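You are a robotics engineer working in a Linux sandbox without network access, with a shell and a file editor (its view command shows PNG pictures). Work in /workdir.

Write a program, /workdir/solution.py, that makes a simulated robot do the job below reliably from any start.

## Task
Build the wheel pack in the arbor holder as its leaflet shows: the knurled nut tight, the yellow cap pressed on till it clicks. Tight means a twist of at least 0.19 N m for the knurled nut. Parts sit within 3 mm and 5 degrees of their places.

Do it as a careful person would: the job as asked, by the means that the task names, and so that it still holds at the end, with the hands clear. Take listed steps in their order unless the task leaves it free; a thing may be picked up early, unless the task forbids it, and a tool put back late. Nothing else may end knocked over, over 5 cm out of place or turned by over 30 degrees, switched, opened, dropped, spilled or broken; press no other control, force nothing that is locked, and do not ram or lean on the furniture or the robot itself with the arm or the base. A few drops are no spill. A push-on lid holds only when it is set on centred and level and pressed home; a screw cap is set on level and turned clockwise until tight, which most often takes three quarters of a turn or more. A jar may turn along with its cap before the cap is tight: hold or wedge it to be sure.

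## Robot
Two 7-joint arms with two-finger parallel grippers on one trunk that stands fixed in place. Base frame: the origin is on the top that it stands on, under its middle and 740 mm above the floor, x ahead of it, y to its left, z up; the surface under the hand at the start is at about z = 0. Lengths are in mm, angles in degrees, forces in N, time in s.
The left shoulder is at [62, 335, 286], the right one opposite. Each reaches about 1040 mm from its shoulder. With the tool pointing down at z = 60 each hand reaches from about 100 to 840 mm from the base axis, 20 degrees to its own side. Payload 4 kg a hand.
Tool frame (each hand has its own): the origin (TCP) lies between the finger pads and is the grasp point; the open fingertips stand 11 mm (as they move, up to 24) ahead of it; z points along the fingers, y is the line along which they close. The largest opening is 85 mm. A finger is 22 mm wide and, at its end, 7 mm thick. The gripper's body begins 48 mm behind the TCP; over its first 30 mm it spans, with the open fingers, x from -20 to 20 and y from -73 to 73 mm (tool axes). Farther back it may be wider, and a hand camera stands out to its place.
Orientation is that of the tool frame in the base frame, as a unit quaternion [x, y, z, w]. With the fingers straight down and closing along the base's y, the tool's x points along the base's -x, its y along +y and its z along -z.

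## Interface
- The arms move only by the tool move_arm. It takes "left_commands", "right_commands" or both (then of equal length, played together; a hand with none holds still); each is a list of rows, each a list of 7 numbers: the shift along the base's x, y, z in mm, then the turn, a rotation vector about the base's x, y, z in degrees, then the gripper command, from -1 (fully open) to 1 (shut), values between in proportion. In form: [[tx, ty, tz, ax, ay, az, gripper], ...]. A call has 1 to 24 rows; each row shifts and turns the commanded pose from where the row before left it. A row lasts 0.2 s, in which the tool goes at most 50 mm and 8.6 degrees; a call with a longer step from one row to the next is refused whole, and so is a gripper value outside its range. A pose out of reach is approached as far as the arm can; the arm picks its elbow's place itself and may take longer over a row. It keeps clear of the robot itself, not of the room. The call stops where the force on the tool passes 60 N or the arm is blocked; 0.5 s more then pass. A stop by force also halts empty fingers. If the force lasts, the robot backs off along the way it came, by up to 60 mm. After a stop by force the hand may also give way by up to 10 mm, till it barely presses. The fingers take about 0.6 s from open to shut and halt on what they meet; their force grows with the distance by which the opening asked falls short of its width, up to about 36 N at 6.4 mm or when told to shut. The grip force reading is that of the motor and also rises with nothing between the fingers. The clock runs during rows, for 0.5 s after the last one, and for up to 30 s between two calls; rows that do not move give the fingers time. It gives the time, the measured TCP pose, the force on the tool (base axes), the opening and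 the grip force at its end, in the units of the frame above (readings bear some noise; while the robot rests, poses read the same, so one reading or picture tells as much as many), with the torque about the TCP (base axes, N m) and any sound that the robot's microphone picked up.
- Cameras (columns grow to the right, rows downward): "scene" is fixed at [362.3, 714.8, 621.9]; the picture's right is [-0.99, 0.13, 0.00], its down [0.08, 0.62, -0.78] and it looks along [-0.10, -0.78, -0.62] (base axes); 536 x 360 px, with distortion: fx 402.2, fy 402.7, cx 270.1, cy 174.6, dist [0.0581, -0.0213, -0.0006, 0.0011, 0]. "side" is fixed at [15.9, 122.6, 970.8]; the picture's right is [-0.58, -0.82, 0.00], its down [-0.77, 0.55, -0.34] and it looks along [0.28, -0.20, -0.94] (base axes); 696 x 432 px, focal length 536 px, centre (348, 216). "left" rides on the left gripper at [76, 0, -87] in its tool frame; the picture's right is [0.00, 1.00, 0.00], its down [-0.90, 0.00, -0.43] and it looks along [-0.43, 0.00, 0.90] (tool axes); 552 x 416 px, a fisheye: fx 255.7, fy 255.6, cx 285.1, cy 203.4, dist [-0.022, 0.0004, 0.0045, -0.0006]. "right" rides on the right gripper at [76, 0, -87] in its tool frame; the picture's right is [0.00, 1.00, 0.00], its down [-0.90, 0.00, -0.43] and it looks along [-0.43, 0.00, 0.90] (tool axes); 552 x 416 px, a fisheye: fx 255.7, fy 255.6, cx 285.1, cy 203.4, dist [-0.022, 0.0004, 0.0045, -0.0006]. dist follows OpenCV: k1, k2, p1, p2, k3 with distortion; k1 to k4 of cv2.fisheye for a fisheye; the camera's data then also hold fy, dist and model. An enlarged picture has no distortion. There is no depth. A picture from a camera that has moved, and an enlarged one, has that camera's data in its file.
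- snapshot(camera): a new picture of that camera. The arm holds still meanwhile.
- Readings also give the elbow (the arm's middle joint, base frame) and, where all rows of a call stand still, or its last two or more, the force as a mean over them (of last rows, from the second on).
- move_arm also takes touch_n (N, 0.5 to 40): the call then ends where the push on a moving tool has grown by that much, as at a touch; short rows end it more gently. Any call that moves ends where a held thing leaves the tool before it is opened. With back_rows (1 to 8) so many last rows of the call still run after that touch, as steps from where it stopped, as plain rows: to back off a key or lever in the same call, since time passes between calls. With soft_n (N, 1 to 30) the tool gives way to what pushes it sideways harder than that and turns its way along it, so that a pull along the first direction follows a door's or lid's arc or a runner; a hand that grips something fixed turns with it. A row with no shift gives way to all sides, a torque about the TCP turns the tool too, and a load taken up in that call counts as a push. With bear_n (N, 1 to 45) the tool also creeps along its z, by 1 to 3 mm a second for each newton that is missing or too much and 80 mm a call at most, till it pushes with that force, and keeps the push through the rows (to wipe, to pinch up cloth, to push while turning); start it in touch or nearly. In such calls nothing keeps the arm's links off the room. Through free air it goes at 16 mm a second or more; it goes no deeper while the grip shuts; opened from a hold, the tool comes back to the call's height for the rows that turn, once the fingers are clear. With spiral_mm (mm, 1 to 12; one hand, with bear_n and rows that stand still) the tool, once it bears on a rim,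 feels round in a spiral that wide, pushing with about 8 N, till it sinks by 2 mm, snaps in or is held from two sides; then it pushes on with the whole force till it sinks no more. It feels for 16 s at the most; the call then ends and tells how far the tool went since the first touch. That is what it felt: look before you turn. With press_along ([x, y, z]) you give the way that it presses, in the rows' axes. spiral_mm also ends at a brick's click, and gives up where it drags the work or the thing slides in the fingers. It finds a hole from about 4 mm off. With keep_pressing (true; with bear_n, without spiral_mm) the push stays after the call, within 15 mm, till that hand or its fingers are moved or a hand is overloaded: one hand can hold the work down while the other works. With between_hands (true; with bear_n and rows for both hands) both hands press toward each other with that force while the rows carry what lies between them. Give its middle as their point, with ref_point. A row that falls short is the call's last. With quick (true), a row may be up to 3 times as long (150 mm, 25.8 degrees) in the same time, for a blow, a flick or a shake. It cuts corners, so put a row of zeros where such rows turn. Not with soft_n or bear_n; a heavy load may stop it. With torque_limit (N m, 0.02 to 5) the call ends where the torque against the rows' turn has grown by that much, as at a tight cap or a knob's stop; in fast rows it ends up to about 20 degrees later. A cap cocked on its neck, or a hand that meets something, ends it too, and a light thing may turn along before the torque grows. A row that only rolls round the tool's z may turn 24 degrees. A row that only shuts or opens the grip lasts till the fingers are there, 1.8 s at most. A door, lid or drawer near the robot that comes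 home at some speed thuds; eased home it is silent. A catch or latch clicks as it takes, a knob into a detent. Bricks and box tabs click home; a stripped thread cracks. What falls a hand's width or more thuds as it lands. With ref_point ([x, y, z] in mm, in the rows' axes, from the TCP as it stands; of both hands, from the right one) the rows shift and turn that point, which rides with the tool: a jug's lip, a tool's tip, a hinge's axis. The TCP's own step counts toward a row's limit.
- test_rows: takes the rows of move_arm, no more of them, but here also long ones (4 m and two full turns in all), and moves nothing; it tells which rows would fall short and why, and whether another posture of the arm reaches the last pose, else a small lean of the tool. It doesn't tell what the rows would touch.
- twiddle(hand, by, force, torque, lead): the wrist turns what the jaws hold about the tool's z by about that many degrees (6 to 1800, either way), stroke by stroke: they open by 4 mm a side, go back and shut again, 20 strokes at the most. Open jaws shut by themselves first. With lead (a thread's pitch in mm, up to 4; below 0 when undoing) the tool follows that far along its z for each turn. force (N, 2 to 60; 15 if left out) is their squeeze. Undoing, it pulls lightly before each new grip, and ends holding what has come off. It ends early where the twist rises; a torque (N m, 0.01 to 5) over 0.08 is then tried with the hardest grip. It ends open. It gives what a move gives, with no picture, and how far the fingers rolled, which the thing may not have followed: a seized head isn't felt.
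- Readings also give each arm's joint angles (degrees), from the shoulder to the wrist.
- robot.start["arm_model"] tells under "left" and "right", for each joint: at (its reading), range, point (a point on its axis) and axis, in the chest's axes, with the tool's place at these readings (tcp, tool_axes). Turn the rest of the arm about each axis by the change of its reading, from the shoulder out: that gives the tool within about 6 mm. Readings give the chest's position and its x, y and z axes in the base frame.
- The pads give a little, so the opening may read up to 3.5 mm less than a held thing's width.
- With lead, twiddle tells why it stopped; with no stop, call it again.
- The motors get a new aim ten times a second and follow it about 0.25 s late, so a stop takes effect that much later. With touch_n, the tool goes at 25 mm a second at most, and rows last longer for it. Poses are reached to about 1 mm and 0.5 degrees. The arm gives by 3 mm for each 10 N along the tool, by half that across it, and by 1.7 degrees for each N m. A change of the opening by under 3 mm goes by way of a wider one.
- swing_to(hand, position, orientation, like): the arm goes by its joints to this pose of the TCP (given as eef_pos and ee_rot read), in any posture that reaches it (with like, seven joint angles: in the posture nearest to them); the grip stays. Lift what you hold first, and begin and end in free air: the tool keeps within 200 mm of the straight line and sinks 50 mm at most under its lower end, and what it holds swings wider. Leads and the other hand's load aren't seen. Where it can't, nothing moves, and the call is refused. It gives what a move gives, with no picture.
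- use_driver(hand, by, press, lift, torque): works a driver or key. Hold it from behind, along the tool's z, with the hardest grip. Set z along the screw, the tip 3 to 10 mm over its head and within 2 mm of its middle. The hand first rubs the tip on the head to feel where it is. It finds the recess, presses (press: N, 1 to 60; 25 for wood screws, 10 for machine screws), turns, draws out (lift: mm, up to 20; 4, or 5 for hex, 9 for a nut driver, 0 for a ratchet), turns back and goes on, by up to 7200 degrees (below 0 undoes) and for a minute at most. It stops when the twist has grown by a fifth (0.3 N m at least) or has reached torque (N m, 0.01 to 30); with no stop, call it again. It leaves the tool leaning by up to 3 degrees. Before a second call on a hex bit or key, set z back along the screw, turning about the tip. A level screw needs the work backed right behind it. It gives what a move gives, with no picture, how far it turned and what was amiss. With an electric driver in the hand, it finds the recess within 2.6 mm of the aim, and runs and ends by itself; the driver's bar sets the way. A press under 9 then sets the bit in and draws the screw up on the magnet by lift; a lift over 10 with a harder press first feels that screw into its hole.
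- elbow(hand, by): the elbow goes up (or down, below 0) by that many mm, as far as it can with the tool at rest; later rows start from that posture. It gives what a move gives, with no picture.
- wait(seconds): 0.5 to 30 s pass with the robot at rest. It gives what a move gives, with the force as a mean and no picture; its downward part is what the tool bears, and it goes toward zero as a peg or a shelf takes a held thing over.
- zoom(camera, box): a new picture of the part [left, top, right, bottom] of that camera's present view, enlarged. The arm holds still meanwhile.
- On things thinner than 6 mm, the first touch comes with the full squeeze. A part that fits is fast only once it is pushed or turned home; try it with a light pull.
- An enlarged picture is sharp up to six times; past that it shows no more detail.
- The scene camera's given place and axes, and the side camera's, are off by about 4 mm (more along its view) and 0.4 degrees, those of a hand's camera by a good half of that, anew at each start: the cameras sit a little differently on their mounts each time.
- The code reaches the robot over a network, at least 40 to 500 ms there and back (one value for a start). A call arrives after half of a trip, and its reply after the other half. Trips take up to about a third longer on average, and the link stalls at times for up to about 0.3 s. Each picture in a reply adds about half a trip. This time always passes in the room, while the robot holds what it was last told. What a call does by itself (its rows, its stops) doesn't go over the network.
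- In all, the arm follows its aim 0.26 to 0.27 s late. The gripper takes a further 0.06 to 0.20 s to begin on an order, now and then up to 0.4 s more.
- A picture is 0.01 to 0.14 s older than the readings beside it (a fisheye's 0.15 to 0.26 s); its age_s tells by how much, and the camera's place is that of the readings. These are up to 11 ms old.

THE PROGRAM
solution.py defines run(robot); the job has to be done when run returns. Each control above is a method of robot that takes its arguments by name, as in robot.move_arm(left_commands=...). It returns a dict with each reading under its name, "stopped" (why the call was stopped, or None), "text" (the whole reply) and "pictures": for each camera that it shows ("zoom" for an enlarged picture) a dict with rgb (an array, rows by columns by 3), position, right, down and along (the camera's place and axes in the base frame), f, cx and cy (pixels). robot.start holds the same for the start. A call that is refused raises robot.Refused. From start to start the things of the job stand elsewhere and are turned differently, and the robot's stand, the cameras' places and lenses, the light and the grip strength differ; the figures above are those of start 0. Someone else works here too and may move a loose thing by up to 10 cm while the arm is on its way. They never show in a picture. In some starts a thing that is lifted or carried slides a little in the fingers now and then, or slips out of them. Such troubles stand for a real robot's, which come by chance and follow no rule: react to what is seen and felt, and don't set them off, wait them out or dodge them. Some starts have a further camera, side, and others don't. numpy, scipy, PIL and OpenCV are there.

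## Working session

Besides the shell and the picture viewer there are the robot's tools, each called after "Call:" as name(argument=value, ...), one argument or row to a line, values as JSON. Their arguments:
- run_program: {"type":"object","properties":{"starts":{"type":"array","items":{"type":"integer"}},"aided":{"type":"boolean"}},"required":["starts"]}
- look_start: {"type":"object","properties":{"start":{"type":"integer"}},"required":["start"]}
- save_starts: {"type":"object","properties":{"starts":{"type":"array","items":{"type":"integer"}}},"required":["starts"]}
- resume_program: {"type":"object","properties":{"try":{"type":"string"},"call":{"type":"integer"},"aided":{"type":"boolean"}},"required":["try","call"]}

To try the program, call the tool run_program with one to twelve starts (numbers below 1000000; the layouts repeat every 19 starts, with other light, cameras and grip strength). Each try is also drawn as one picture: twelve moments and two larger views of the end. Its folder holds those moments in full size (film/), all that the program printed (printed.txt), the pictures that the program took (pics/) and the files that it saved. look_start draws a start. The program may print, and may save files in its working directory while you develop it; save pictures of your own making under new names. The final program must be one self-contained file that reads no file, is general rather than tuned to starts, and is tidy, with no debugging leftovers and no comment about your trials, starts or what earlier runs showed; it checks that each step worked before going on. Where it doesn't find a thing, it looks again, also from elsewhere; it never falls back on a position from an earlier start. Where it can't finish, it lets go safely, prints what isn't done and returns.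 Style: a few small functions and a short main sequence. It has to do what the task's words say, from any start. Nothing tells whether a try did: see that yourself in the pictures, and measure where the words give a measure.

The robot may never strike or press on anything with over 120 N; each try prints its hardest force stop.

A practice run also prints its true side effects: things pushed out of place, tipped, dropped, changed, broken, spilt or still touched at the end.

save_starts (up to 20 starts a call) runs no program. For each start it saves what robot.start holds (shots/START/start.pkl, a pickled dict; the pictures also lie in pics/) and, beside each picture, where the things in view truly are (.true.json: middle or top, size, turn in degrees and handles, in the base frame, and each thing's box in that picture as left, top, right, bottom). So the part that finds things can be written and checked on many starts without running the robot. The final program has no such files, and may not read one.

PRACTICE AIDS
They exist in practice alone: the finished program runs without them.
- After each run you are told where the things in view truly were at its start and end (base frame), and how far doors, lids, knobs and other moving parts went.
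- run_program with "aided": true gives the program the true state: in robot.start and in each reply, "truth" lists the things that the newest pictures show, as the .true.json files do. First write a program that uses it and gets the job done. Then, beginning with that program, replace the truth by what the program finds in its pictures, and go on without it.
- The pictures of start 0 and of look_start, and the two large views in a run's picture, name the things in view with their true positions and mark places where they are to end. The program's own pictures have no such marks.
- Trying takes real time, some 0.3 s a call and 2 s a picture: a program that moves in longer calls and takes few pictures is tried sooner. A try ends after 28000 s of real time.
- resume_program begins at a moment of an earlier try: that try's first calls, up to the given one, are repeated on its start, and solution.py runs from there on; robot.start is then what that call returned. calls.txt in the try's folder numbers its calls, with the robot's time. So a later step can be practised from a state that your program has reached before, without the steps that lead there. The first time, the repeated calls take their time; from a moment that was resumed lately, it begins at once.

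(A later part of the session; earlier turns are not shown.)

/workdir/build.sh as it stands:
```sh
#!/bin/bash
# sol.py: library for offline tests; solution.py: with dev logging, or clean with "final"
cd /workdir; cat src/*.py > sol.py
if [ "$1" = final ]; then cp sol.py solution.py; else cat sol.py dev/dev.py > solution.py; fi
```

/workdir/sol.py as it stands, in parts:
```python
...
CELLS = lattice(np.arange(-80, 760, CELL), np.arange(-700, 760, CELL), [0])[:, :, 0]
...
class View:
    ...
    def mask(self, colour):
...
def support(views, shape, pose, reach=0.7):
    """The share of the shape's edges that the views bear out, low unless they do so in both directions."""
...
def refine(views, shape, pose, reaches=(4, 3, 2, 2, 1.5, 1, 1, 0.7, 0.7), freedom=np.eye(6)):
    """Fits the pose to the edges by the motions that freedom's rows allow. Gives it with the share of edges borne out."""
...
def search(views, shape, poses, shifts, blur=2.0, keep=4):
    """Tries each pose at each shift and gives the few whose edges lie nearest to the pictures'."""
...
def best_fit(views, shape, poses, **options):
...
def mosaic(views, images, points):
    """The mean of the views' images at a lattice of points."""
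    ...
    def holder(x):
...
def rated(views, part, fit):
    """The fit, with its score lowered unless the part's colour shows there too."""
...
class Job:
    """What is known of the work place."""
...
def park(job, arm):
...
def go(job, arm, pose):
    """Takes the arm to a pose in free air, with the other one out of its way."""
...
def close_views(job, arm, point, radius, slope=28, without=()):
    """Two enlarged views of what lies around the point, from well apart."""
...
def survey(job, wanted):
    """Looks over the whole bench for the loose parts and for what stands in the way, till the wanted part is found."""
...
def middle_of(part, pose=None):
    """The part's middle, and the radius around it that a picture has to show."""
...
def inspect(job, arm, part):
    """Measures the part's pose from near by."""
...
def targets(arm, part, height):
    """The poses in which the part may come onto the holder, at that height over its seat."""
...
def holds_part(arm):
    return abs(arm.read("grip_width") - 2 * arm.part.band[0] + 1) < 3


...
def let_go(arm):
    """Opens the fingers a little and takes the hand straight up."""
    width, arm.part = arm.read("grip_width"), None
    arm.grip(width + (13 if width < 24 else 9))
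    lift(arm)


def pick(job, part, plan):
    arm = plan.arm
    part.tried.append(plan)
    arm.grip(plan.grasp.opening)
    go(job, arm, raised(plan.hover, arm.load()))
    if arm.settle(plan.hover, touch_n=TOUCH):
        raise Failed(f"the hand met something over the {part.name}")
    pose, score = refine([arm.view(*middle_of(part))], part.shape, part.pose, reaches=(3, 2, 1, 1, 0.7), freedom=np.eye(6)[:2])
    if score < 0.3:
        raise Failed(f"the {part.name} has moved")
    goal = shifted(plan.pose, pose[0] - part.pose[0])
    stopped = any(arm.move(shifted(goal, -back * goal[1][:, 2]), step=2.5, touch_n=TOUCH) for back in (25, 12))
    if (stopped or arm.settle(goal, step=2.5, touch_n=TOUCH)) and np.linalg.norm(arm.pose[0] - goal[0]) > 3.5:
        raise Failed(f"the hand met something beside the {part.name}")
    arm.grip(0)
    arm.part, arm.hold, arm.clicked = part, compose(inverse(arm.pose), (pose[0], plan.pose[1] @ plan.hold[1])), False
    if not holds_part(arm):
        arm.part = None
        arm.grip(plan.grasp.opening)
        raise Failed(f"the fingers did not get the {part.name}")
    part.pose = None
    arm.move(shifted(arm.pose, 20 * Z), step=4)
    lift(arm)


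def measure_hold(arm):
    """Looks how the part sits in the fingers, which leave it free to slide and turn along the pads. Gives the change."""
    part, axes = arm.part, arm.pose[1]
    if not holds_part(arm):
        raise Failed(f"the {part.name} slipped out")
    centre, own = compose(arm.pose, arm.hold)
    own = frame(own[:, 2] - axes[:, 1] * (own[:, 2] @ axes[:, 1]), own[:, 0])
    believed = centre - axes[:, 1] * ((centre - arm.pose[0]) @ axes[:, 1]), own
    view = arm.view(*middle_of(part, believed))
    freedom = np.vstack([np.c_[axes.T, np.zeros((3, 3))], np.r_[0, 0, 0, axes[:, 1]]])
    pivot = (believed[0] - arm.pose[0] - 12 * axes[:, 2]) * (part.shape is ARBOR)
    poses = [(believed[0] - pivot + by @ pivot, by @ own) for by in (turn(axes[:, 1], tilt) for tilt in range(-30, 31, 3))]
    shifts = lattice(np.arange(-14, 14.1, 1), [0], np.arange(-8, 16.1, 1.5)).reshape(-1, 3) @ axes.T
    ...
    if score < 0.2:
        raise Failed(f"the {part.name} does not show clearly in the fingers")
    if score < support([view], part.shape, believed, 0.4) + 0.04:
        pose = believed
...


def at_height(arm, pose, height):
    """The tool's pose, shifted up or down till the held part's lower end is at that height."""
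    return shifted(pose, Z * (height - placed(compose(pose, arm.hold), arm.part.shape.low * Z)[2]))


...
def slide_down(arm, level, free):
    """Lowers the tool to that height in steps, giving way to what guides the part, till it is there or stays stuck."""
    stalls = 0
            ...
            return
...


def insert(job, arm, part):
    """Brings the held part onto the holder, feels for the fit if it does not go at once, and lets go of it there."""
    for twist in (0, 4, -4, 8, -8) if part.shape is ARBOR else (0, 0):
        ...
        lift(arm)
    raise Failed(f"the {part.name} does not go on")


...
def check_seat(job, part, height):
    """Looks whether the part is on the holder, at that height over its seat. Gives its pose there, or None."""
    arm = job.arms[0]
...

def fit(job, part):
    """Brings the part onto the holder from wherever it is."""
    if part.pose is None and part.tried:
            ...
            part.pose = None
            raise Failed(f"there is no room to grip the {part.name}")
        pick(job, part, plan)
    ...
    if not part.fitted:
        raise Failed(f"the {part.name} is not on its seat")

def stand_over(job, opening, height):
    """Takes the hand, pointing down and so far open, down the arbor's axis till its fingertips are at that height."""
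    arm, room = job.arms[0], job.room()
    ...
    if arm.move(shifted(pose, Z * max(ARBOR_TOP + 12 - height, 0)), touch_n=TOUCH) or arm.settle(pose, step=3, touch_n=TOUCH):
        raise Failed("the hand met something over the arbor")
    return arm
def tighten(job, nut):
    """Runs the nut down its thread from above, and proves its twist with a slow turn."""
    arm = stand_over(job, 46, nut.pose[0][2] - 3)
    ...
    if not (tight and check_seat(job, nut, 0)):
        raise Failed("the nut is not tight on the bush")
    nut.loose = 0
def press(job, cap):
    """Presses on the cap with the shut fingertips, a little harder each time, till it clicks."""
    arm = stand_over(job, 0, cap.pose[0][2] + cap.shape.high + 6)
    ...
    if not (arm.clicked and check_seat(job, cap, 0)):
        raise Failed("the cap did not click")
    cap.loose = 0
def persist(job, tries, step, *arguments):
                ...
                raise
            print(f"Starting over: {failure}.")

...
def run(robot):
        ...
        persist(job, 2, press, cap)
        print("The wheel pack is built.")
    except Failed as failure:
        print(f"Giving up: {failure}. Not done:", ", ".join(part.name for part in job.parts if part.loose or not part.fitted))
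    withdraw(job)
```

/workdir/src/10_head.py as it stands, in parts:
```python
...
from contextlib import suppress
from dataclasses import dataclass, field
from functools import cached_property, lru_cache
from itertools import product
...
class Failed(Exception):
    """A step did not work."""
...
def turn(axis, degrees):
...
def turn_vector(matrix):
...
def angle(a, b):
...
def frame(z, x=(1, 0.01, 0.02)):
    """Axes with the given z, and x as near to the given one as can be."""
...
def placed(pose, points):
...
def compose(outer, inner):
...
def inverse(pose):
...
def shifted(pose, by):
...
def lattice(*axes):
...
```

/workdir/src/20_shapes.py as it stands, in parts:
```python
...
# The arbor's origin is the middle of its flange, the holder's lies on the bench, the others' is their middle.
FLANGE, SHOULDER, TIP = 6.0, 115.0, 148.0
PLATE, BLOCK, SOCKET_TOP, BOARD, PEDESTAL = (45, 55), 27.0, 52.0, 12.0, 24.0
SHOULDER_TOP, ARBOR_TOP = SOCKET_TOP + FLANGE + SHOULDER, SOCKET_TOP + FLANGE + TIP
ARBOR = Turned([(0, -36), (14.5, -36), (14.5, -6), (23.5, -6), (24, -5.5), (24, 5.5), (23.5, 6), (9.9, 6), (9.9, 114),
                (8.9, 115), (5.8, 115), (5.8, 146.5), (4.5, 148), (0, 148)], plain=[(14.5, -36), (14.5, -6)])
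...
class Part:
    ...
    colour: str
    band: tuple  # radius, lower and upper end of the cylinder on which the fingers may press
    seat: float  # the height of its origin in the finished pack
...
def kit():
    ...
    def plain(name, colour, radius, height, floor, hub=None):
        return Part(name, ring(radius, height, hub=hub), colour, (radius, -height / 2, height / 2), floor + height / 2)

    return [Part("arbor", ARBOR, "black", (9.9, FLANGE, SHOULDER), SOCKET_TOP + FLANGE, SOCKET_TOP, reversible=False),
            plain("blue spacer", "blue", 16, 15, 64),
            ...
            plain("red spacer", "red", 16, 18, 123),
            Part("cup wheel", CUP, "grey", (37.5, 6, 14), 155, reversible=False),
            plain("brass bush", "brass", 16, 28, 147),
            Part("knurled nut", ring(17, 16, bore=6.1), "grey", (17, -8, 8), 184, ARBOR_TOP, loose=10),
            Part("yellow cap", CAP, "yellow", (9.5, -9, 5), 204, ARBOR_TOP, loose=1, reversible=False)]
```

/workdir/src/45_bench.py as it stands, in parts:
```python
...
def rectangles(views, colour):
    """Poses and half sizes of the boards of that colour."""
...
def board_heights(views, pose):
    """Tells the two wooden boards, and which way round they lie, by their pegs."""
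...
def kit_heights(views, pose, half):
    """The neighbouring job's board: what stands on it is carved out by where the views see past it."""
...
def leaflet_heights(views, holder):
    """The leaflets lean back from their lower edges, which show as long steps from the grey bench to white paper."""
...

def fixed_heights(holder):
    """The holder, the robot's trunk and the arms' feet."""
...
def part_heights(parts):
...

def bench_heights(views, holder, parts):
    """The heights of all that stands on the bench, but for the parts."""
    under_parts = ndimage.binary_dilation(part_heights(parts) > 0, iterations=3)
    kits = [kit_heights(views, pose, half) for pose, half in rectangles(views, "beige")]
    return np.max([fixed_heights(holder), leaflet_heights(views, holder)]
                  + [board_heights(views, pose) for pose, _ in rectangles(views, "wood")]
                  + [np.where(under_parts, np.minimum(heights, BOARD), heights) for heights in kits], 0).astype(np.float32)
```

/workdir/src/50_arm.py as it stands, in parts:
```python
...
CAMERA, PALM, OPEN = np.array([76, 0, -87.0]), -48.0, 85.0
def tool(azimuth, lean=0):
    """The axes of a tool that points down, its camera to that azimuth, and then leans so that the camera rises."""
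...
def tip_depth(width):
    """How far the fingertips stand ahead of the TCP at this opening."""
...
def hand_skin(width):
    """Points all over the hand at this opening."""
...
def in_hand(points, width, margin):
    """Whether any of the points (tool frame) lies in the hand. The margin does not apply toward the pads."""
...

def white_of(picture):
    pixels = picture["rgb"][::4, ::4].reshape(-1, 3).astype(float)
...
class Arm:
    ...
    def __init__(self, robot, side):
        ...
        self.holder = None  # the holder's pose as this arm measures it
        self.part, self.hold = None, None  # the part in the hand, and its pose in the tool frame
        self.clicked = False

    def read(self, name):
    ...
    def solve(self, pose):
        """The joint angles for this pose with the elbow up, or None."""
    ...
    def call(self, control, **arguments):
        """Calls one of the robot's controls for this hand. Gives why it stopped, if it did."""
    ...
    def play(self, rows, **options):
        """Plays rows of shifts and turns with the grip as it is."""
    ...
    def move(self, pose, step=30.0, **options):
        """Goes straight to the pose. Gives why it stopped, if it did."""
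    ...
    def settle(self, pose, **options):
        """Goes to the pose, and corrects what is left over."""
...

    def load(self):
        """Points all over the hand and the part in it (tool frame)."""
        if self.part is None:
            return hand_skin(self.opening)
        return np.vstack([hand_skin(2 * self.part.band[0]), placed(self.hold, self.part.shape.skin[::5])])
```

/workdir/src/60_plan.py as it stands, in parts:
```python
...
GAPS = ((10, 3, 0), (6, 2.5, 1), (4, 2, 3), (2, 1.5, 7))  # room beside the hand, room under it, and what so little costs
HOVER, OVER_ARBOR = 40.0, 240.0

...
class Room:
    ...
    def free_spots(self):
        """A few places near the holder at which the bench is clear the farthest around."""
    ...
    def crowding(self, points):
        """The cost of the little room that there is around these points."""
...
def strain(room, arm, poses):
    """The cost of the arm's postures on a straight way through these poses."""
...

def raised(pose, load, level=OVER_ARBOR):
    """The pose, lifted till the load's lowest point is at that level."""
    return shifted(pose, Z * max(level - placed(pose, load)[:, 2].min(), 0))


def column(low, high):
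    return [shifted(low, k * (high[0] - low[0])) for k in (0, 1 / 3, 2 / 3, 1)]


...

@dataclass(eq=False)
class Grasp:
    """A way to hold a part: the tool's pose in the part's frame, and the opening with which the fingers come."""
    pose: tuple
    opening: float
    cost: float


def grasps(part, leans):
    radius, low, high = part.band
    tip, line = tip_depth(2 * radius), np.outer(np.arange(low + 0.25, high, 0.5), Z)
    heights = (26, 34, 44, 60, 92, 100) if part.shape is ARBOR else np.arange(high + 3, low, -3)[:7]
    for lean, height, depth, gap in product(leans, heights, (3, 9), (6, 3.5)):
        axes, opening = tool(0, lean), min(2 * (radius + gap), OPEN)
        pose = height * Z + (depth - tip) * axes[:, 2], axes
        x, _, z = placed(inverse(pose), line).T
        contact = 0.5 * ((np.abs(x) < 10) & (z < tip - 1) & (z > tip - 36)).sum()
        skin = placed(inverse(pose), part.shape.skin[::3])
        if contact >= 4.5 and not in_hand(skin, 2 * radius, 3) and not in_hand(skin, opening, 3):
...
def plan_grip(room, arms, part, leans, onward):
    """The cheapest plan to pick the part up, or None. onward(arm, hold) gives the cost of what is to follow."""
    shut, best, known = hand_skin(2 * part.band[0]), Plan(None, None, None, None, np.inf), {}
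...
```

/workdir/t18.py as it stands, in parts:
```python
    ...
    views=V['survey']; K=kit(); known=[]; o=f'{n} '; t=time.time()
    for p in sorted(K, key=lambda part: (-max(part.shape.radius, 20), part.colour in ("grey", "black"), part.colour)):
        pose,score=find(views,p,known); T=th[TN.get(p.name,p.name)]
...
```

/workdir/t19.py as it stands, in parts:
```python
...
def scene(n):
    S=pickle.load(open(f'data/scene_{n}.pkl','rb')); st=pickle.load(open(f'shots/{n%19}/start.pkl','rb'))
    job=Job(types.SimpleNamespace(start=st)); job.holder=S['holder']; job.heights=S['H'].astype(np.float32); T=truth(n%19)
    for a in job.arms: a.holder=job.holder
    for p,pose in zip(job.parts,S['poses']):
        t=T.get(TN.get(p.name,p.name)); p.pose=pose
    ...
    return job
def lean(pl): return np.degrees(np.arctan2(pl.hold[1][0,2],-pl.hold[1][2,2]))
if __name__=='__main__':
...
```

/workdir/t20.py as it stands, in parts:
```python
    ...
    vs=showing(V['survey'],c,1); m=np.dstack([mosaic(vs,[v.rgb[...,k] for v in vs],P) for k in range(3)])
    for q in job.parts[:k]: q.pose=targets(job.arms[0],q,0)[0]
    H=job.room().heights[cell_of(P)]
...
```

```bash
cd /workdir; python3 - <<'EOF'
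def sub(path, old, new):
    s=open(path).read(); assert s.count(old)==1,(path,old,s.count(old)); open(path,'w').write(s.replace(old,new))
sub('src/10_head.py','from dataclasses import dataclass, field\n','from copy import copy\nfrom dataclasses import dataclass, field, replace\n')
p='src/20_shapes.py'
sub(p,'    band: tuple  # radius, lower and upper end of the cylinder on which the fingers may press','    bands: list  # radius, lower and upper end of each cylinder on which the fingers may press, the best first')
sub(p,'(radius, -height / 2, height / 2), floor','[(radius, -height / 2, height / 2)], floor')
sub(p,'(9.9, FLANGE, SHOULDER), SOCKET_TOP + FLANGE, SOCKET_TOP, reversible=False)','[(9.9, FLANGE, SHOULDER), (24, -FLANGE, FLANGE)], 58, SOCKET_TOP, reversible=False)')
sub(p,'(37.5, 6, 14), 155','[(37.5, 6, 14)], 155'); sub(p,'(17, -8, 8), 184','[(17, -8, 8)], 184'); sub(p,'(9.5, -9, 5), 204','[(9.5, -9, 5)], 204')
p='src/45_bench.py'
sub(p,'''def fixed_heights(holder):''','''def stray_heights(views, explained):
    """What else shows in brass or blue: fittings, with the bar that carries them, and hoses that lie about."""
    stray = mosaic(views, [view.mask("brass") | view.mask("blue") for view in views], CELLS + 35 * Z) > 0.5
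    stray = ndimage.binary_opening(stray & ~ndimage.binary_dilation(explained, iterations=15))
    return 60 * ndimage.binary_dilation(stray, np.ones((3, 3)), iterations=12)


def fixed_heights(holder):''')
s=open(p).read(); s=s[:s.index('def bench_heights')]+'''def bench_heights(views, holder, parts):
    """The heights of all that stands on the bench, but for the parts."""
    under_parts = ndimage.binary_dilation(part_heights(parts) > 0, iterations=3)
    kits = [kit_heights(views, pose, half) for pose, half in rectangles(views, "beige")]
    heights = np.max([fixed_heights(holder), leaflet_heights(views, holder)]
                     + [board_heights(views, pose) for pose, _ in rectangles(views, "wood")]
                     + [np.where(under_parts, np.minimum(heights, BOARD), heights) for heights in kits], 0)
    return np.maximum(heights, stray_heights(views, under_parts | (heights > BOARD))).astype(np.float32)


'''; open(p,'w').write(s)
p='src/50_arm.py'
sub(p,'''def white_of(picture):''','''@dataclass(eq=False)
class Hold:
    """A part between the fingers: its pose in the tool frame, and its width where they press."""
    part: Part
    pose: tuple
    width: float

    @property
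    def release(self):
        """The opening at which the fingers are clear of it."""
        return min(max(self.width + 8, 32), OPEN)

    def load(self, every=1):
        """Points all over the hand and the part (tool frame)."""
        return np.vstack([hand_skin(self.width)[::every], placed(self.pose, self.part.shape.skin[::5 * every])])


def white_of(picture):''')
sub(p,'''        self.part, self.hold = None, None  # the part in the hand, and its pose in the tool frame
        self.clicked = False
''','''        self.hold = None
        self.clicked = False
''')
s=open(p).read(); s=s[:s.index('    def load(self):')]+'''    def load(self):
        """Points all over the hand and the part in it (tool frame)."""
        return self.hold.load() if self.hold else hand_skin(self.opening)


'''; open(p,'w').write(s)
p='src/60_plan.py'
sub(p,'''def raised(pose, load, level=OVER_ARBOR):
    """The pose, lifted till the load's lowest point is at that level."""
    return shifted(pose, Z * max(level - placed(pose, load)[:, 2].min(), 0))


def column(low, high):
    return [shifted(low, k * (high[0] - low[0])) for k in (0, 1 / 3, 2 / 3, 1)]
''','''def raised(pose, hold=None):
    """The pose, lifted till the hand and what it holds pass over all that stands on the bench."""
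    level = OVER_KIT if hold and hold.part.shape is ARBOR else OVER_ARBOR
    lowest = placed(pose, hold.load(7) if hold else hand_skin(40)[::7])[:, 2].min()
    return shifted(pose, Z * max(level - lowest, 0))


def column(low, hold=None):
    """Poses on the way straight up from this one."""
    return [shifted(low, k * (raised(low, hold)[0] - low[0])) for k in (0, 1 / 3, 2 / 3, 1)]
''')
sub(p,'HOVER, OVER_ARBOR = 40.0, 240.0','HOVER, OVER_KIT, OVER_ARBOR = 40.0, 150.0, 240.0')
s=open(p).read(); s=s[:s.index('@dataclass(eq=False)\nclass Grasp')]; open(p,'w').write(s.rstrip()+'\n\n\n')
EOF
cat > src/75_grips.py <<'EOF'
# ---------------------------------------------------------------- choosing a grip

LEANS = (0, 15, 30, 40, 48, 56, 70, 80, 90, -15, -30, -45, -60, -75, -90)  # of the tool against the part's axis
OVERTURNED = (100, 110, 125, 140, 180, -100, -110, -125, -140)


@dataclass(eq=False)
class Plan:
    """A way to pick a part up."""
    pose: tuple  # of the tool as it grips
    hold: Hold
    opening: float  # with which the fingers come
    cost: float
    arm: Arm = None

    @property
    def hover(self):
        return shifted(self.pose, -HOVER * self.pose[1][:, 2])

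    def resembles(self, other):
        return np.linalg.norm(self.pose[0] - other.pose[0]) < 10 and np.linalg.norm(turn_vector(self.pose[1] @ other.pose[1].T)) < 25


def grasps(part, leans):
    """The ways to grip the part from one side, as plans in the part's own frame."""
    for (rank, (radius, low, high)), lean in product(enumerate(part.bands), leans):
        axes, tip, line = tool(0, lean), tip_depth(2 * radius), np.outer(np.arange(low + 0.25, high, 0.5), Z)
        heights = (20, 26, 34, 44, 52, 60, 92, 100) if high - low > 50 else np.arange(high + 3, low, -3)[:7]
        for height, depth, gap in product(heights, (0, 3, 6, 9) if abs(lean) > 15 else (3, 9), (6, 3.5)):
            pose, opening = (height * Z + (depth - tip) * axes[:, 2], axes), min(2 * (radius + gap), OPEN)
            x, _, z = placed(inverse(pose), line).T
            contact = 0.5 * ((np.abs(x) < 10) & (z < tip - 1) & (z > tip - 36)).sum()
            skin = placed(inverse(pose), part.shape.skin[::3])
            if contact >= 4.5 and not in_hand(skin, 2 * radius, 3) and not in_hand(skin, opening, 3):
                weak = 0.4 * max(min(10, high - low - 1) - contact, 0) + 0.04 * max(18 - contact, 0) + (9 - depth) * abs(axes[0, 2]) / 5
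                cost = weak + 3 * rank + 0.01 * abs(lean) + (lean < 0) + 2 * (gap < 6)
                yield Plan(pose, Hold(part, inverse(pose), 2 * radius), opening, cost)


def ways_to_grip(part, leans):
    """All grasps from all sides, the likeliest first."""
    centre, axes = part.pose
    flips = [axes, axes @ turn(X, 180)] if part.reversible else [axes]
    sides = [(azimuth, flip @ turn(Z, azimuth)) for flip in flips for azimuth in range(0, 360, 10)]
    ways = []
    for grasp, (azimuth, side) in product(grasps(part, leans), sides):
        pose, hold = compose((centre, side), grasp.pose), grasp.hold
        tilt = np.degrees(np.arccos(min(abs(pose[1][2, 2]), 1)))
        if tilt < 72 and pose[1][2, 2] < 0:
            cost = grasp.cost + 0.02 * tilt + 3 * pose[1][2, 1] ** 2
            if part.shape is ARBOR:
                hold = replace(hold, pose=compose(hold.pose, (0 * Z, turn(Z, -azimuth % 90))))
                cost += 0.1 * max(np.linalg.norm((placed(pose, 12 * Z) - placed(part.pose, BALANCE * Z))[:2]) - 8, 0)
            ways.append(Plan(pose, hold, grasp.opening, cost))
    return sorted(ways, key=lambda way: way.cost)


def plan_grip(room, arms, part, leans, onward):
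    """The cheapest plan to pick the part up, or None. onward(arm, hold) gives the cost of what is to follow."""
    best, least, known = None, np.inf, {}
    for way in ways_to_grip(part, leans):
        if way.cost > least:
            break
        pose, fingers = way.pose, hand_skin(way.opening)
        cost = way.cost + room.crowding(placed(pose, np.vstack([fingers, hand_skin(way.hold.width)])))
        if cost >= least:
            continue
        cost += max(room.crowding(placed(shifted(pose, -back * pose[1][:, 2]), fingers)) for back in (15, HOVER)) / 2
        cost += 6 * sum(way.resembles(other) for other in part.tried)
        for arm in arms:
            key, total = (arm, way.hold.pose[0].tobytes(), way.hold.pose[1].tobytes()), cost + 0.5 * (arm is not arms[0])
            if total + known.get(key, 0) < least:
                total += strain(room, arm, column(pose, way.hold))
                if total < least and strain(room, arm, column(way.hover)) < np.inf:
                    known[key] = known[key] if key in known else onward(arm, way.hold)
                    if total + known[key] < least:
                        least = total + known[key]
                        best = replace(way, cost=least, arm=arm)
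    return best


def placing(room, arm, hold, places):
    """Of these poses for the held part the one that suits the arm best: its cost, and the tool's pose there."""
    best = np.inf, None
    for place in places:
        pose = compose(place, inverse(hold.pose))
        cost = strain(room, arm, column(pose, hold)) if pose[1][2, 2] < 0.1 else np.inf
        if cost < best[0]:
            cost += room.crowding(placed(pose, np.vstack([hand_skin(hold.width), hand_skin(hold.release)])))
            best = min(best, (cost, pose), key=lambda choice: choice[0])
    return best


def on_holder(arm, part, height, yaw=0):
    """The part's pose on the holder, at that height over its seat."""
    return arm.holder[0] + (part.seat + height) * Z, arm.holder[1] @ turn(Z, yaw)


def fitting(room, stack, arm, hold):
    """The best way to bring the held part as far down to its seat as the hand can go: its cost, and the tool's pose."""
    part = hold.part
    points = np.vstack([np.zeros((1, 3))] + [other.shape.skin[::5] + other.seat * Z for other in stack])
    for height in np.arange(part.loose, part.mouth - 7.5 - part.seat - part.shape.low, 4.0):
        near = placed(hold.pose, points - (part.seat + height) * Z)
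        if not in_hand(near, hold.width, 4) and not in_hand(near, hold.release, 4):
            yaws = range(0, 360, 90 if part.shape is ARBOR else 15)
            cost, pose = placing(room, arm, hold, [on_holder(arm, part, height, yaw) for yaw in yaws])
            return cost + 0.06 * max(height - 15, 0), pose
    return np.inf, None


def setting_down(room, arm, hold):
    """The best way to set the held part on a free spot, upright if it can be: its cost, and the tool's pose."""
    shape, own = hold.part.shape, hold.pose[1]
    upright = np.degrees(np.arctan2(own[0, 2], -own[2, 2]))
    for tilt in (0, 97) if shape is ARBOR else (0, 25, 90):
        turns = [tool(azimuth, upright - tilt * np.sign(upright)) @ own for azimuth in range(0, 360, 30)]
        places = [(spot + Z * shape.depth(axes[:, 2]), axes) for spot in room.free_spots for axes in turns]
        cost, pose = placing(room, arm, hold, [p for p in places if room.crowding(placed(p, shape.skin[::23]) + 4 * Z) == 0])
        if pose is not None:
            return cost + tilt / 10, pose
    return np.inf, None


def grip_to_move(job, part):
    """A plan by which the part can be set down in a better place or position."""
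    room = job.room(part)
    return plan_grip(room, job.arms, part, LEANS if part.reversible else LEANS + OVERTURNED,
                     lambda arm, hold: setting_down(room, arm, hold)[0])


def grip_to_fit(job, part):
    """A plan that leads straight to the holder, if there is one."""
    beside = job.room(part, *job.stack)
    return (plan_grip(job.room(part), job.arms, part, LEANS, lambda arm, hold: fitting(beside, job.stack, arm, hold)[0])
            or grip_to_move(job, part))


def walled_in(job, part):
    """Whether the part lies where it will be hard to grip once the parts before it are on the holder."""
    if part.pose is None or np.linalg.norm((part.pose[0] - job.holder[0])[:2]) > 90:
        return False
    later, count = copy(job), job.parts.index(part)
    later.parts = [replace(p, pose=on_holder(job.arms[0], p, 0), fitted=True) for p in job.parts[:count]] + job.parts[count:]
    plan = grip_to_fit(later, part)
    return plan is None or plan.cost > 7


EOF
cat > src/80_job.py <<'EOF'
# ---------------------------------------------------------------- handling the parts

TOUCH = 7.0


def holds_part(arm):
    return abs(arm.read("grip_width") - arm.hold.width + 1) < 3


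def lift(arm):
    arm.move(raised(arm.pose, arm.hold), step=15)


def let_go(arm):
    """Opens the fingers a little and takes the hand straight up."""
    opening, arm.hold = max(arm.hold.release if arm.hold else 0, arm.read("grip_width") + 8), None
    arm.grip(opening)
    lift(arm)


def pick(job, part, choose):
    """Measures the part from near by, and picks it up by the plan that choose(job, part) gives."""
    plan = choose(job, part)
    inspect(job, plan.arm if plan else min(job.arms, key=lambda arm: np.linalg.norm(arm.shoulder - part.pose[0])), part)
    plan = choose(job, part)
    if plan is None:
        part.pose = None
        raise Failed(f"there is no room to grip the {part.name}")
    part.tried.append(plan)
    grip(job, plan.arm, part, plan)
    part.pose = None
    plan.arm.move(shifted(plan.arm.pose, 20 * Z), step=4)
    lift(plan.arm)
    return plan.arm


def grip(job, arm, part, plan):
    """Comes down over the part, looks at it once more, and shuts the fingers on it."""
    arm.grip(plan.opening)
    go(job, arm, raised(plan.hover))
    if arm.settle(plan.hover, touch_n=TOUCH):
        raise Failed(f"the hand met something over the {part.name}")
    pose, score = refine([arm.view(*middle_of(part))], part.shape, part.pose, reaches=(3, 2, 1, 1, 0.7), freedom=np.eye(6)[:2])
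    if score < 0.3:
        raise Failed(f"the {part.name} has moved")
    goal = shifted(plan.pose, pose[0] - part.pose[0])
    stopped = any(arm.move(shifted(goal, -back * goal[1][:, 2]), step=2.5, touch_n=TOUCH) for back in (25, 12))
    if (stopped or arm.settle(goal, step=2.5, touch_n=TOUCH)) and np.linalg.norm(arm.pose[0] - goal[0]) > 3.5:
        raise Failed(f"the hand met something beside the {part.name}")
    arm.grip(0)
    arm.hold, arm.clicked = replace(plan.hold, pose=compose(inverse(arm.pose), compose(goal, plan.hold.pose))), False
    if not holds_part(arm):
        arm.hold = None
        arm.grip(plan.opening)
        raise Failed(f"the fingers did not get the {part.name}")


def measure_hold(arm):
    """Looks how the part sits in the fingers, which leave it free to slide and turn along the pads. Gives the change."""
    part, axes = arm.hold.part, arm.pose[1]
    if not holds_part(arm):
        raise Failed(f"the {part.name} slipped out")
    centre, own = compose(arm.pose, arm.hold.pose)
    own = frame(own[:, 2] - axes[:, 1] * (own[:, 2] @ axes[:, 1]), own[:, 0])
    believed = centre - axes[:, 1] * ((centre - arm.pose[0]) @ axes[:, 1]), own
    view = arm.view(*middle_of(part, believed))
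    freedom = np.vstack([np.c_[axes.T, np.zeros((3, 3))], np.r_[0, 0, 0, axes[:, 1]]])
    lever = (believed[0] - placed(arm.pose, 12 * Z)) * (part.shape is ARBOR)
    poses = [(believed[0] - lever + by @ lever, by @ own) for by in (turn(axes[:, 1], tilt) for tilt in range(-30, 31, 3))]
    shifts = lattice(np.arange(-14, 14.1, 1), [0], np.arange(-8, 16.1, 1.5)).reshape(-1, 3) @ axes.T
    pose, score = best_fit([view], part.shape, [believed] + search([view], part.shape, poses, shifts, blur=0.7),
                           reaches=(2, 1.5, 1, 1, 0.7, 0.5, 0.5, 0.4), freedom=freedom)
    if score < 0.2:
        raise Failed(f"the {part.name} does not show clearly in the fingers")
    if score < support([view], part.shape, believed, 0.4) + 0.04:
        pose = believed
    arm.hold.pose = compose(inverse(arm.pose), pose)
    return np.linalg.norm(pose[0] - believed[0]) + 0.3 * angle(pose[1][:, 2], own[:, 2])


def at_height(hold, pose, height):
    """The tool's pose, shifted up or down till the held part's lower end is at that height."""
    return shifted(pose, Z * (height - placed(compose(pose, hold.pose), hold.part.shape.low * Z)[2]))


def bring_over(job, arm):
    """Holds the part upright over the holder or the arbor. Gives the lowest pose to which the hand can take the part."""
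    hold = arm.hold
    measure_hold(arm)
    for _ in range(4):
        low = fitting(job.room(*job.stack), job.stack, arm, hold)[1]
        if low is None:
            raise Failed(f"the {hold.part.name} needs another grip")
        place = compose(low, hold.pose)
        lift(arm)
        go(job, arm, raised(low, hold))
        stopped = arm.move(at_height(hold, low, (ARBOR_TOP if job.stack else SOCKET_TOP) + 10), touch_n=TOUCH)
        if measure_hold(arm) < 3 and not stopped:
            return place
    raise Failed(f"the {hold.part.name} keeps sliding in the fingers")


def slide_down(arm, level, free):
    """Lowers the tool to that height in steps, giving way to what guides the part, till it is there or stays stuck."""
    stalls = 0
    for _ in range(30):
        height, push = arm.pose[0][2], (arm.read("force") - free)[:2]
        if height < level + 0.8 or stalls == 2 or not holds_part(arm):
            return
        way = np.r_[0.13 * push * (np.linalg.norm(push) > 2), max(level - height, -12), 0, 0, 0]
        stalls = stalls + 1 if arm.play([way / 4] * 4, touch_n=TOUCH) and arm.pose[0][2] > height - 1.5 else 0


def insert(job, arm):
    """Brings the held part onto the holder, feels for the fit if it does not go at once, and lets go of it there."""
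    hold, part = arm.hold, arm.hold.part
    for twist in (0, 4, -4, 8, -8) if part.shape is ARBOR else (0, 0):
        centre, axes = bring_over(job, arm)
        low = compose((centre, turn(Z, twist) @ axes), inverse(hold.pose))
        entered = at_height(hold, low, part.mouth - (10 if part.shape is ARBOR else 5))[0][2]
        free = arm.read("force")
        arm.settle(at_height(hold, low, part.mouth + 4), step=4, touch_n=TOUCH)
        slide_down(arm, low[0][2], free)
        if arm.pose[0][2] > entered and holds_part(arm):
            arm.play([np.zeros(6)], bear_n=8, spiral_mm=4, press_along=[0, 0, -1])
            slide_down(arm, low[0][2], free)
        if arm.pose[0][2] <= entered:
            return let_go(arm)
        lift(arm)
    raise Failed(f"the {part.name} does not go on")


def free_hand(job, arm):
    """Takes the hand up and clear; what it still holds is set down on a free spot."""
    hold, room = arm.hold, job.room()
    lift(arm)
    if hold and arm.read("grip_width") > 3:
        low = setting_down(room, arm, hold)[1]
        if low is None:
            low = room.free_spots[0] + Z * (2 - (hold.load() @ tool(0)[2]).min()), tool(0)
        go(job, arm, raised(low, hold))
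        if not arm.move(shifted(low, 12 * Z), touch_n=TOUCH):
            arm.settle(low, step=1.5, touch_n=TOUCH)
        hold.part.pose = compose(arm.pose, hold.pose)
    if hold:
        let_go(arm)


# ---------------------------------------------------------------- the job

PITCH, TIGHT = 1.75, 0.3  # of the arbor's thread (mm); the twist to which the nut is done up (N m)


def check_seat(job, part, height):
    """Looks whether the part is on the holder, at that height over its seat. Gives its pose there, or None."""
    seat = on_holder(job.arms[0], part, height)
    views = close_views(job, job.arms[0], *middle_of(part, seat), slope=38, without=job.stack)
    poses = [shifted(seat, z * Z) for z in (0, -2, 2)]
    pose, score = rated(views, part, best_fit(views, part.shape, poses, reaches=(2, 1.5, 1, 1, 0.7, 0.7), freedom=np.eye(6)[:3]))
    return pose if score > 0.3 and np.linalg.norm(pose[0] - seat[0]) < 2.9 else None


def seated(job, part):
    part.pose = check_seat(job, part, part.loose)
    part.fitted = part.pose is not None
    return part.fitted


def fit(job, part):
    """Brings the part onto the holder from wherever it is."""
    if part.pose is None:
        if part.tried and seated(job, part):
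            return
        survey(job, part)
    insert(job, pick(job, part, grip_to_fit))
    if not seated(job, part):
        raise Failed(f"the {part.name} is not on its seat")


def move_aside(job, part):
    if part.pose is None:
        survey(job, part)
    if walled_in(job, part):
        arm = pick(job, part, grip_to_move)
        measure_hold(arm)
        free_hand(job, arm)


def make_room(job):
    """Moves away the parts that the growing pack would wall in."""
    for part in job.parts[2:]:
        with suppress(Failed):
            persist(job, 3, move_aside, part)


def stand_over(job, opening, height):
    """Takes the hand, pointing down and so far open, down the arbor's axis till its fingertips are at that height."""
    arm, room = job.arms[0], job.room()
    poses = [(arm.holder[0] + Z * (height + tip_depth(opening)), tool(azimuth)) for azimuth in range(0, 360, 15)]
    pose = min(poses, key=lambda pose: strain(room, arm, [pose]) + abs(arm.solve(pose)[6]) / 90)
    arm.grip(opening)
    go(job, arm, raised(pose))
    if arm.settle(shifted(pose, Z * max(ARBOR_TOP + 8 - height, 0)), touch_n=TOUCH) or arm.settle(pose, step=3, touch_n=TOUCH):
        raise Failed("the hand met something over the arbor")
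    return arm


def tighten(job, nut):
    """Runs the nut down its thread from above, and proves its twist with a slow turn."""
    arm = stand_over(job, 46, nut.pose[0][2] - 3)
    start, left = arm.pose[0][2], nut.pose[0][2] - nut.seat
    for _ in range(6):
        if arm.call("twiddle", by=1800, lead=PITCH, force=15, torque=TIGHT) or start - arm.pose[0][2] > left + 3:
            break
    nut.pose = shifted(nut.pose, -Z * min(start - arm.pose[0][2], left))
    arm.grip(0)
    tight = "torque" in (arm.play([[0, 0, 0, 0, 0, -0.4]] * 24, torque_limit=0.25) or "")
    let_go(arm)
    if not (tight and check_seat(job, nut, 0)):
        raise Failed("the nut is not tight on the bush")
    nut.loose = 0


def press(job, cap):
    """Presses on the cap with the shut fingertips, a little harder each time, till it clicks."""
    arm = stand_over(job, 0, cap.pose[0][2] + cap.shape.high + 6)
    for force in (18, 28, 38):
        arm.move(shifted(arm.pose, -18 * Z), step=1, touch_n=force)
        if arm.clicked:
            break
    lift(arm)
    if not (arm.clicked and check_seat(job, cap, 0)):
        raise Failed("the cap did not click")
    cap.loose = 0


def persist(job, tries, step, *arguments):
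    """Does the step; where it fails, frees the hand and starts it over."""
    for left in reversed(range(tries)):
        try:
            return step(job, *arguments)
        except Failed as failure:
            print(f"{failure}".capitalize() + ".")
            free_hand(job, job.arms[0])
            if not left:
                raise


def withdraw(job):
    for arm in list(job.arms):
        with suppress(Failed):
            free_hand(job, arm)
            park(job, arm)


def run(robot):
    job = Job(robot)
    arbor, *rings, nut, cap = job.parts
    try:
        persist(job, 2, locate_holder)
        make_room(job)
        persist(job, 10, fit, arbor)
        make_room(job)
        for part in rings + [nut]:
            persist(job, 10, fit, part)
        persist(job, 3, tighten, nut)
        persist(job, 10, fit, cap)
        persist(job, 2, press, cap)
        print("The wheel pack is built.")
    except Failed:
        print("Not done:", ", ".join(part.name for part in job.parts if part.loose or not part.fitted))
    withdraw(job)
EOF
python3 - <<'EOF'
def sub(path, old, new):
    s=open(path).read(); assert s.count(old)==1,(path,old,s.count(old)); open(path,'w').write(s.replace(old,new))
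import os; os.chdir('/workdir')
sub('src/20_shapes.py','FLANGE, SHOULDER, TIP = 6.0, 115.0, 148.0','FLANGE, BALANCE, SHOULDER, TIP = 6.0, 23.0, 115.0, 148.0')
s=open('t19.py').read(); s=s[:s.index('def lean(')]+'''def lean(pl): return np.degrees(np.arctan2(pl.hold.pose[1][0,2],-pl.hold.pose[1][2,2]))
def aside(job,p,pl):
    c,low=setting_down(job.room(p),pl.arm,pl.hold); p.pose=compose(low,pl.hold.pose); return f'{p.name[:3]} MOVE {pl.arm.side[0]}{lean(pl):.0f} w{pl.hold.width:.0f} c{pl.cost:.0f} to {angle(p.pose[1][:,2],Z):.0f} -> '
if __name__=='__main__':
  for n in map(int,sys.argv[1:]):
    job=scene(n); o=f'{n%19:2d} '; t0=time.time(); tm=0
    for p in job.parts:
        for q in job.parts[2:] if len(job.stack)<2 else []:
            if walled_in(job,q): pl=grip_to_move(job,q); o+=aside(job,q,pl) if pl else q.name+' STUCK '
        for k in range(3):
            t=time.time(); pl=grip_to_fit(job,p); tm=max(tm,time.time()-t)
            if pl is None: o+=f'{p.name[:3]} NONE | '; break
            c,low=fitting(job.room(p,*job.stack),job.stack,pl.arm,pl.hold)
            if low is not None:
                o+=f'{p.name[:3]} {pl.arm.side[0]}{lean(pl):.0f} c{pl.cost:.0f} f{compose(low,pl.hold.pose)[0][2]-p.seat:.0f} | '; job.arms.sort(key=lambda a:a is not pl.arm); break
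            o+=aside(job,p,pl)
        p.pose=on_holder(job.arms[0],p,0); p.fitted=True
    print(o,f'{time.time()-t0:.0f}s max {tm:.0f}s',flush=True)
'''; open('t19.py','w').write(s)
s=open('t20.py').read().replace('targets(job.arms[0],q,0)[0]','on_holder(job.arms[0],q,0)'); open('t20.py','w').write(s)
s=open('t18.py').read().replace("    for p in sorted(K","    S=pickle.load(open(f'data/scene_{n}.pkl','rb'))\n    for p,q in zip(K,S['poses']): p.pose=q\n    known=[p for p in K if p.pose is not None]\n    for p in [] and sorted(K"); open('t21.py','w').write(s)
EOF
./build.sh; (OMP_NUM_THREADS=1 python3 t21.py $(seq 19 28) > /tmp/a.txt 2>&1 &  OMP_NUM_THREADS=1 python3 t21.py $(seq 29 37) > /tmp/b.txt 2>&1; wait); tail -n 2 /tmp/a.txt;  (OMP_NUM_THREADS=1 timeout 470 python3 t19.py $(seq 19 28) > /tmp/a.txt 2>&1 &  OMP_NUM_THREADS=1 timeout 470 python3 t19.py $(seq 29 37) > /tmp/b.txt 2>&1; wait); cat /tmp/a.txt /tmp/b.txt
```

```text
27  3 471 11
28  3 471 11
 0 arb r-90 c20 f0 | blu r-45 c4 f4 | wid l40 c3 f12 | bla l-30 c2 f4 | nar l-0 c1 f28 | red r40 c3 f4 | cup l-0 c1 f0 | bra r-0 c2 f16 | knu r-0 c0 f10 | yel l-0 c2 f1 |  16s max 4s
 1 arb l-0 c0 f0 | blu r-0 c6 f72 | wid l40 c3 f8 | bla r-0 c2 f36 | nar l15 c2 f28 | red l-0 c0 f16 | cup l-0 c0 f0 | bra l-15 c2 f16 | knu l15 c4 f10 | yel l-0 c1 f1 |  16s max 3s
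 2 arb l15 c1 f0 | blu l-45 c5 f4 | wid l40 c2 f8 | bla l-0 c2 f36 | nar l-0 c1 f28 | red r-0 c1 f12 | cup r-0 c0 f0 | bra r-15 c2 f16 | knu r-0 c1 f10 | yel NONE |  19s max 4s
 3 arb r-0 c0 f-0 | blu l30 c6 f32 | wid l40 c2 f8 | bla l30 c1 f4 | nar l-0 c1 f28 | red r-0 c1 f16 | cup r15 c1 f0 | bra l56 c3 f16 | knu r-0 c1 f10 | yel r15 c4 f1 |  14s max 3s
 4 arb l-0 c1 f-0 | blu l-0 c5 f72 | wid l40 c2 f8 | bla l-0 c2 f36 | nar l-0 c1 f28 | red r15 c2 f12 | cup r-0 c0 f0 | bra r-0 c0 f12 | knu r-0 c0 f10 | yel l-0 c2 f1 |  12s max 3s
 5 arb r-0 c0 f0 | blu l-0 c5 f72 | wid l40 c2 f8 | bla r48 c2 f0 | nar r-0 c2 f28 | red r-0 c0 f12 | cup r-0 c0 f0 | bra l-30 c4 f8 | knu l-15 c3 f10 | yel l-15 c3 f1 |  23s max 3s
 6 arb MOVE r100 w48 c18 to 97 -> arb r-90 c13 f0 | blu l40 c3 f8 | wid l40 c2 f8 | bla l-0 c2 f36 | nar l15 c2 f28 | red r30 c6 f0 | cup r-0 c0 f0 | bra r-0 c1 f16 | knu l-0 c2 f10 | yel l15 c3 f1 |  44s max 15s
 7 arb l70 c18 f0 | blu r-0 c7 f68 | wid l40 c3 f8 | bla r30 c2 f4 | nar l-0 c2 f28 | red r-0 c1 f16 | cup l-0 c1 f0 | bra l-0 c0 f16 | knu r-15 c5 f10 | yel l-0 c2 f1 |  28s max 4s
 8 arb l-0 c0 f0 | blu l-45 c5 f4 | wid l40 c2 f8 | bla l-0 c2 f36 | nar l-0 c1 f28 | red r15 c2 f12 | cup r-0 c0 f0 | bra r-0 c0 f16 | knu r-0 c0 f10 | yel r-0 c1 f1 |  13s max 3s
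 9 arb l-0 c0 f0 | blu l-15 c6 f68 | wid l40 c2 f8 | bla r30 c2 f4 | nar l-0 c2 f28 | red l15 c3 f8 | cup l-0 c1 f0 | bra r-0 c1 f16 | knu r-0 c0 f10 | yel r-0 c3 f1 |  18s max 4s
10 arb l-0 c0 f0 | blu l30 c3 f32 | wid l40 c2 f8 | bla r30 c2 f4 | nar r-0 c1 f28 | red r-0 c0 f12 | cup r-0 c0 f0 | bra l15 c4 f12 | knu r15 c4 f10 | yel l-0 c3 f1 |  17s max 2s
11 yellow cap STUCK arb l70 c6 f-0 | yellow cap STUCK blu l48 c4 f8 | wid l40 c2 f8 | bla l15 c2 f36 | nar l-0 c1 f28 | red l-0 c0 f12 | cup l15 c1 f0 | bra r15 c1 f12 | knu l-0 c2 f10 | yel NONE |  39s max 6s
12 arb r-0 c1 f0 | blu r40 c4 f8 | wid l40 c3 f8 | bla l-0 c2 f36 | nar l-0 c1 f28 | red r80 c3 f8 | cup r15 c1 f0 | bra r15 c1 f16 | knu l-0 c4 f10 | yel l-0 c1 f1 |  17s max 3s
13 arb MOVE l-110 w20 c16 to 97 -> arb l-75 c3 f0 | blu l30 c4 f32 | wid l40 c2 f8 | bla l-0 c2 f36 | nar l-0 c1 f28 | red r-0 c2 f16 | cup r-0 c1 f0 | bra r-0 c2 f16 | knu r-0 c0 f10 | yel MOVE r90 w19 c12 to 90 -> yel r-90 c5 f1 |  41s max 17s
14 yel MOVE l30 w19 c18 to 0 -> arb l-0 c0 f0 | blu l40 c2 f12 | wid l40 c2 f8 | bla l-15 c3 f36 | nar l-0 c1 f28 | red l-0 c0 f16 | cup l15 c1 f0 | bra l-0 c0 f16 | knu l-0 c0 f10 | yel r-0 c2 f1 |  26s max 3s
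15 red MOVE l-0 w32 c8 to 0 -> yel MOVE l15 w19 c4 to 0 -> arb l-0 c0 f0 | blu l48 c2 f4 | wid l40 c2 f8 | bla l30 c2 f0 | nar l-0 c1 f28 | red l-0 c1 f12 | cup l-0 c1 f0 | bra l40 c2 f16 | knu r-0 c1 f10 | yel r-0 c1 f1 |  32s max 2s
16 knu MOVE l15 w34 c4 to 0 -> arb r-0 c1 f0 | blu r-0 c4 f72 | wid l40 c3 f8 | bla l56 c3 f12 | nar l-0 c1 f28 | red r-15 c5 f12 | cup r-0 c1 f0 | bra l-0 c1 f16 | knu l-0 c1 f10 | yel r-0 c2 f1 |  30s max 4s
17 arb l-0 c0 f0 | blu r48 c4 f4 | wid l40 c3 f8 | bla l-15 c6 f36 | nar l-0 c1 f28 | red r15 c2 f12 | cup r-0 c0 f0 | bra r15 c1 f16 | knu r15 c2 f10 | yel l-0 c2 f1 |  26s max 5s
18 arb l-0 c1 f0 | blu l-0 c6 f72 | wid l40 c2 f8 | bla l48 c2 f0 | nar l-0 c1 f28 | red r15 c1 f12 | cup r-0 c0 f0 | bra r-0 c0 f16 | knu l15 c3 f10 | yel l-0 c1 f1 |  16s max 4s
```

```bash
cd /workdir; python3 - <<'EOF'
def sub(path, old, new):
    s=open(path).read(); assert s.count(old)==1,(path,old,s.count(old)); open(path,'w').write(s.replace(old,new))
sub('src/75_grips.py','''        for height, depth, gap in product(heights, (0, 3, 6, 9) if abs(lean) > 15 else (3, 9), (6, 3.5)):
            pose, opening = (height * Z + (depth - tip) * axes[:, 2], axes), min(2 * (radius + gap), OPEN)
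''','''        shifts = [(0, 0), (0, 3), (0, 6), (0, 9)] if abs(lean) > 15 else [(0, 3), (0, 9)] + [(5, 3), (-5, 3)] * (lean == 0)
        for height, (aside, depth), gap in product(heights, shifts, (6, 3.5)):
            pose, opening = (height * Z + axes @ [aside, 0, depth - tip], axes), min(2 * (radius + gap), OPEN)
''')
sub('src/75_grips.py','cost = weak + 3 * rank','cost = weak + abs(aside) / 4 + 3 * rank')
EOF
./build.sh; cat > t22.py <<'EOF'
from t19 import *
import collections
n,k=map(int,sys.argv[1:3]); job=scene(n); p=job.parts[k]
for q in job.parts[:k] if len(sys.argv)<4 else []: q.pose=on_holder(job.arms[0],q,0); q.fitted=True
room=job.room(p); st=collections.defaultdict(collections.Counter); known={}
print(room.free_spots)
for w in ways_to_grip(p,LEANS+OVERTURNED):
    l=round(lean(w)); f=hand_skin(w.opening)
    c=room.crowding(placed(w.pose,np.vstack([f,hand_skin(w.hold.width)])))
    if c==np.inf: st[l]['crowd']+=1; continue
    st[l][f'c{c}']+=1
    for a in job.arms:
        if strain(room,a,column(w.pose,w.hold))==np.inf: st[l]['strain']+=1; continue
        if strain(room,a,column(w.hover))==np.inf: st[l]['hover']+=1; continue
        key=(a,w.hold.pose[0].tobytes(),w.hold.pose[1].tobytes())
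        if key not in known: known[key]=(fitting(job.room(p,*job.stack),job.stack,a,w.hold)[0],setting_down(room,a,w.hold)[0])
        st[l][f'fit{known[key][0]:.0f}/down{known[key][1]:.0f}']+=1
for l in sorted(st): print(l,dict(st[l]))
EOF
python3 t22.py 21 9; python3 t22.py 19 0
```

```text
[[ 212.  -18.    0.]
 [ 472. -404.    0.]
 [ 196. -408.    0.]]
-140 {'crowd': 1390, 'c7': 44, 'strain': 272, 'hover': 40, 'fitinf/downinf': 76, 'c1': 57, 'c0': 58, 'c3': 35}
-125 {'crowd': 1466, 'c7': 57, 'strain': 216, 'fitinf/downinf': 20, 'c1': 29, 'c3': 14, 'c0': 18}
-110 {'crowd': 1584}
110 {'crowd': 1584}
125 {'crowd': 1584}
140 {'crowd': 1410, 'c7': 46, 'strain': 226, 'hover': 42, 'fitinf/downinf': 80, 'c1': 57, 'c0': 40, 'c3': 31}
180 {'crowd': 1038, 'c1': 178, 'fitinf/downinf': 868, 'strain': 80, 'c7': 146, 'c0': 92, 'c3': 58}
[[ 316. -334.    0.]
 [ 420.    2.    0.]
 [ 216.   -4.    0.]]
-140 {'crowd': 494}
-125 {'crowd': 885, 'c7': 17, 'fitinf/down10': 34, 'strain': 12, 'c3': 6, 'fitinf/down11': 4, 'c1': 2}
-110 {'c3': 29, 'fitinf/down10': 168, 'crowd': 1088, 'c1': 25, 'c7': 28, 'c0': 30, 'strain': 30, 'fitinf/down12': 6, 'fitinf/down11': 8, 'fitinf/downinf': 5, 'fitinf/down13': 7}
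-100 {'crowd': 1003, 'c7': 27, 'fitinf/down10': 136, 'c1': 12, 'c3': 18, 'strain': 7, 'fitinf/down11': 9, 'fitinf/down17': 1, 'fitinf/down12': 1, 'c0': 20}
-90 {'crowd': 995, 'c3': 14, 'fitinf/down10': 46, 'fitinf/down11': 69, 'c0': 28, 'strain': 35, 'c7': 27, 'c1': 16, 'fitinf/down2': 12, 'fitinf/down1': 4, 'fit2/down2': 4}
-75 {'crowd': 1248, 'c7': 23, 'strain': 77, 'hover': 29, 'c3': 12, 'c0': 26, 'fitinf/down10': 4, 'c1': 11, 'fitinf/down13': 2, 'fitinf/down12': 22, 'fitinf/down1': 10}
-60 {'crowd': 1095, 'c7': 8, 'strain': 46, 'c3': 7, 'c1': 4, 'c0': 4}
-45 {'crowd': 1132, 'c7': 8, 'strain': 24, 'c1': 4}
-30 {'crowd': 360}
30 {'crowd': 360}
40 {'crowd': 672}
48 {'crowd': 819, 'c7': 8, 'strain': 26, 'c3': 1, 'c0': 4}
56 {'crowd': 1096, 'c7': 13, 'strain': 44, 'c3': 3, 'c1': 4, 'c0': 2}
70 {'crowd': 1172, 'c3': 15, 'strain': 79, 'hover': 27, 'c7': 21, 'c1': 11, 'fitinf/down0': 12, 'c0': 13, 'fitinf/down10': 2}
80 {'crowd': 1037, 'c7': 18, 'fitinf/down10': 25, 'hover': 8, 'fitinf/down1': 2, 'strain': 39, 'fitinf/down3': 6, 'fitinf/down5': 3, 'c3': 7, 'c1': 6, 'fitinf/down2': 3, 'c0': 12}
90 {'crowd': 995, 'c3': 14, 'fitinf/down10': 59, 'fitinf/down11': 56, 'c0': 28, 'strain': 35, 'c7': 27, 'c1': 16, 'fitinf/down2': 16, 'fitinf/down0': 4}
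100 {'crowd': 1003, 'c7': 27, 'fitinf/down10': 122, 'c1': 12, 'c3': 18, 'strain': 19, 'fitinf/down11': 9, 'fitinf/down17': 1, 'fitinf/down12': 1, 'c0': 20, 'fitinf/downinf': 2}
110 {'c3': 29, 'fitinf/down10': 66, 'fitinf/down11': 75, 'crowd': 1088, 'c1': 25, 'c7': 28, 'strain': 57, 'c0': 30, 'fitinf/down12': 14, 'fitinf/downinf': 12}
125 {'crowd': 827, 'c7': 19, 'fitinf/down10': 53, 'fitinf/down11': 49, 'c3': 22, 'strain': 60, 'c1': 20, 'c0': 22, 'fitinf/down14': 2, 'fitinf/down12': 2}
140 {'crowd': 650}
```

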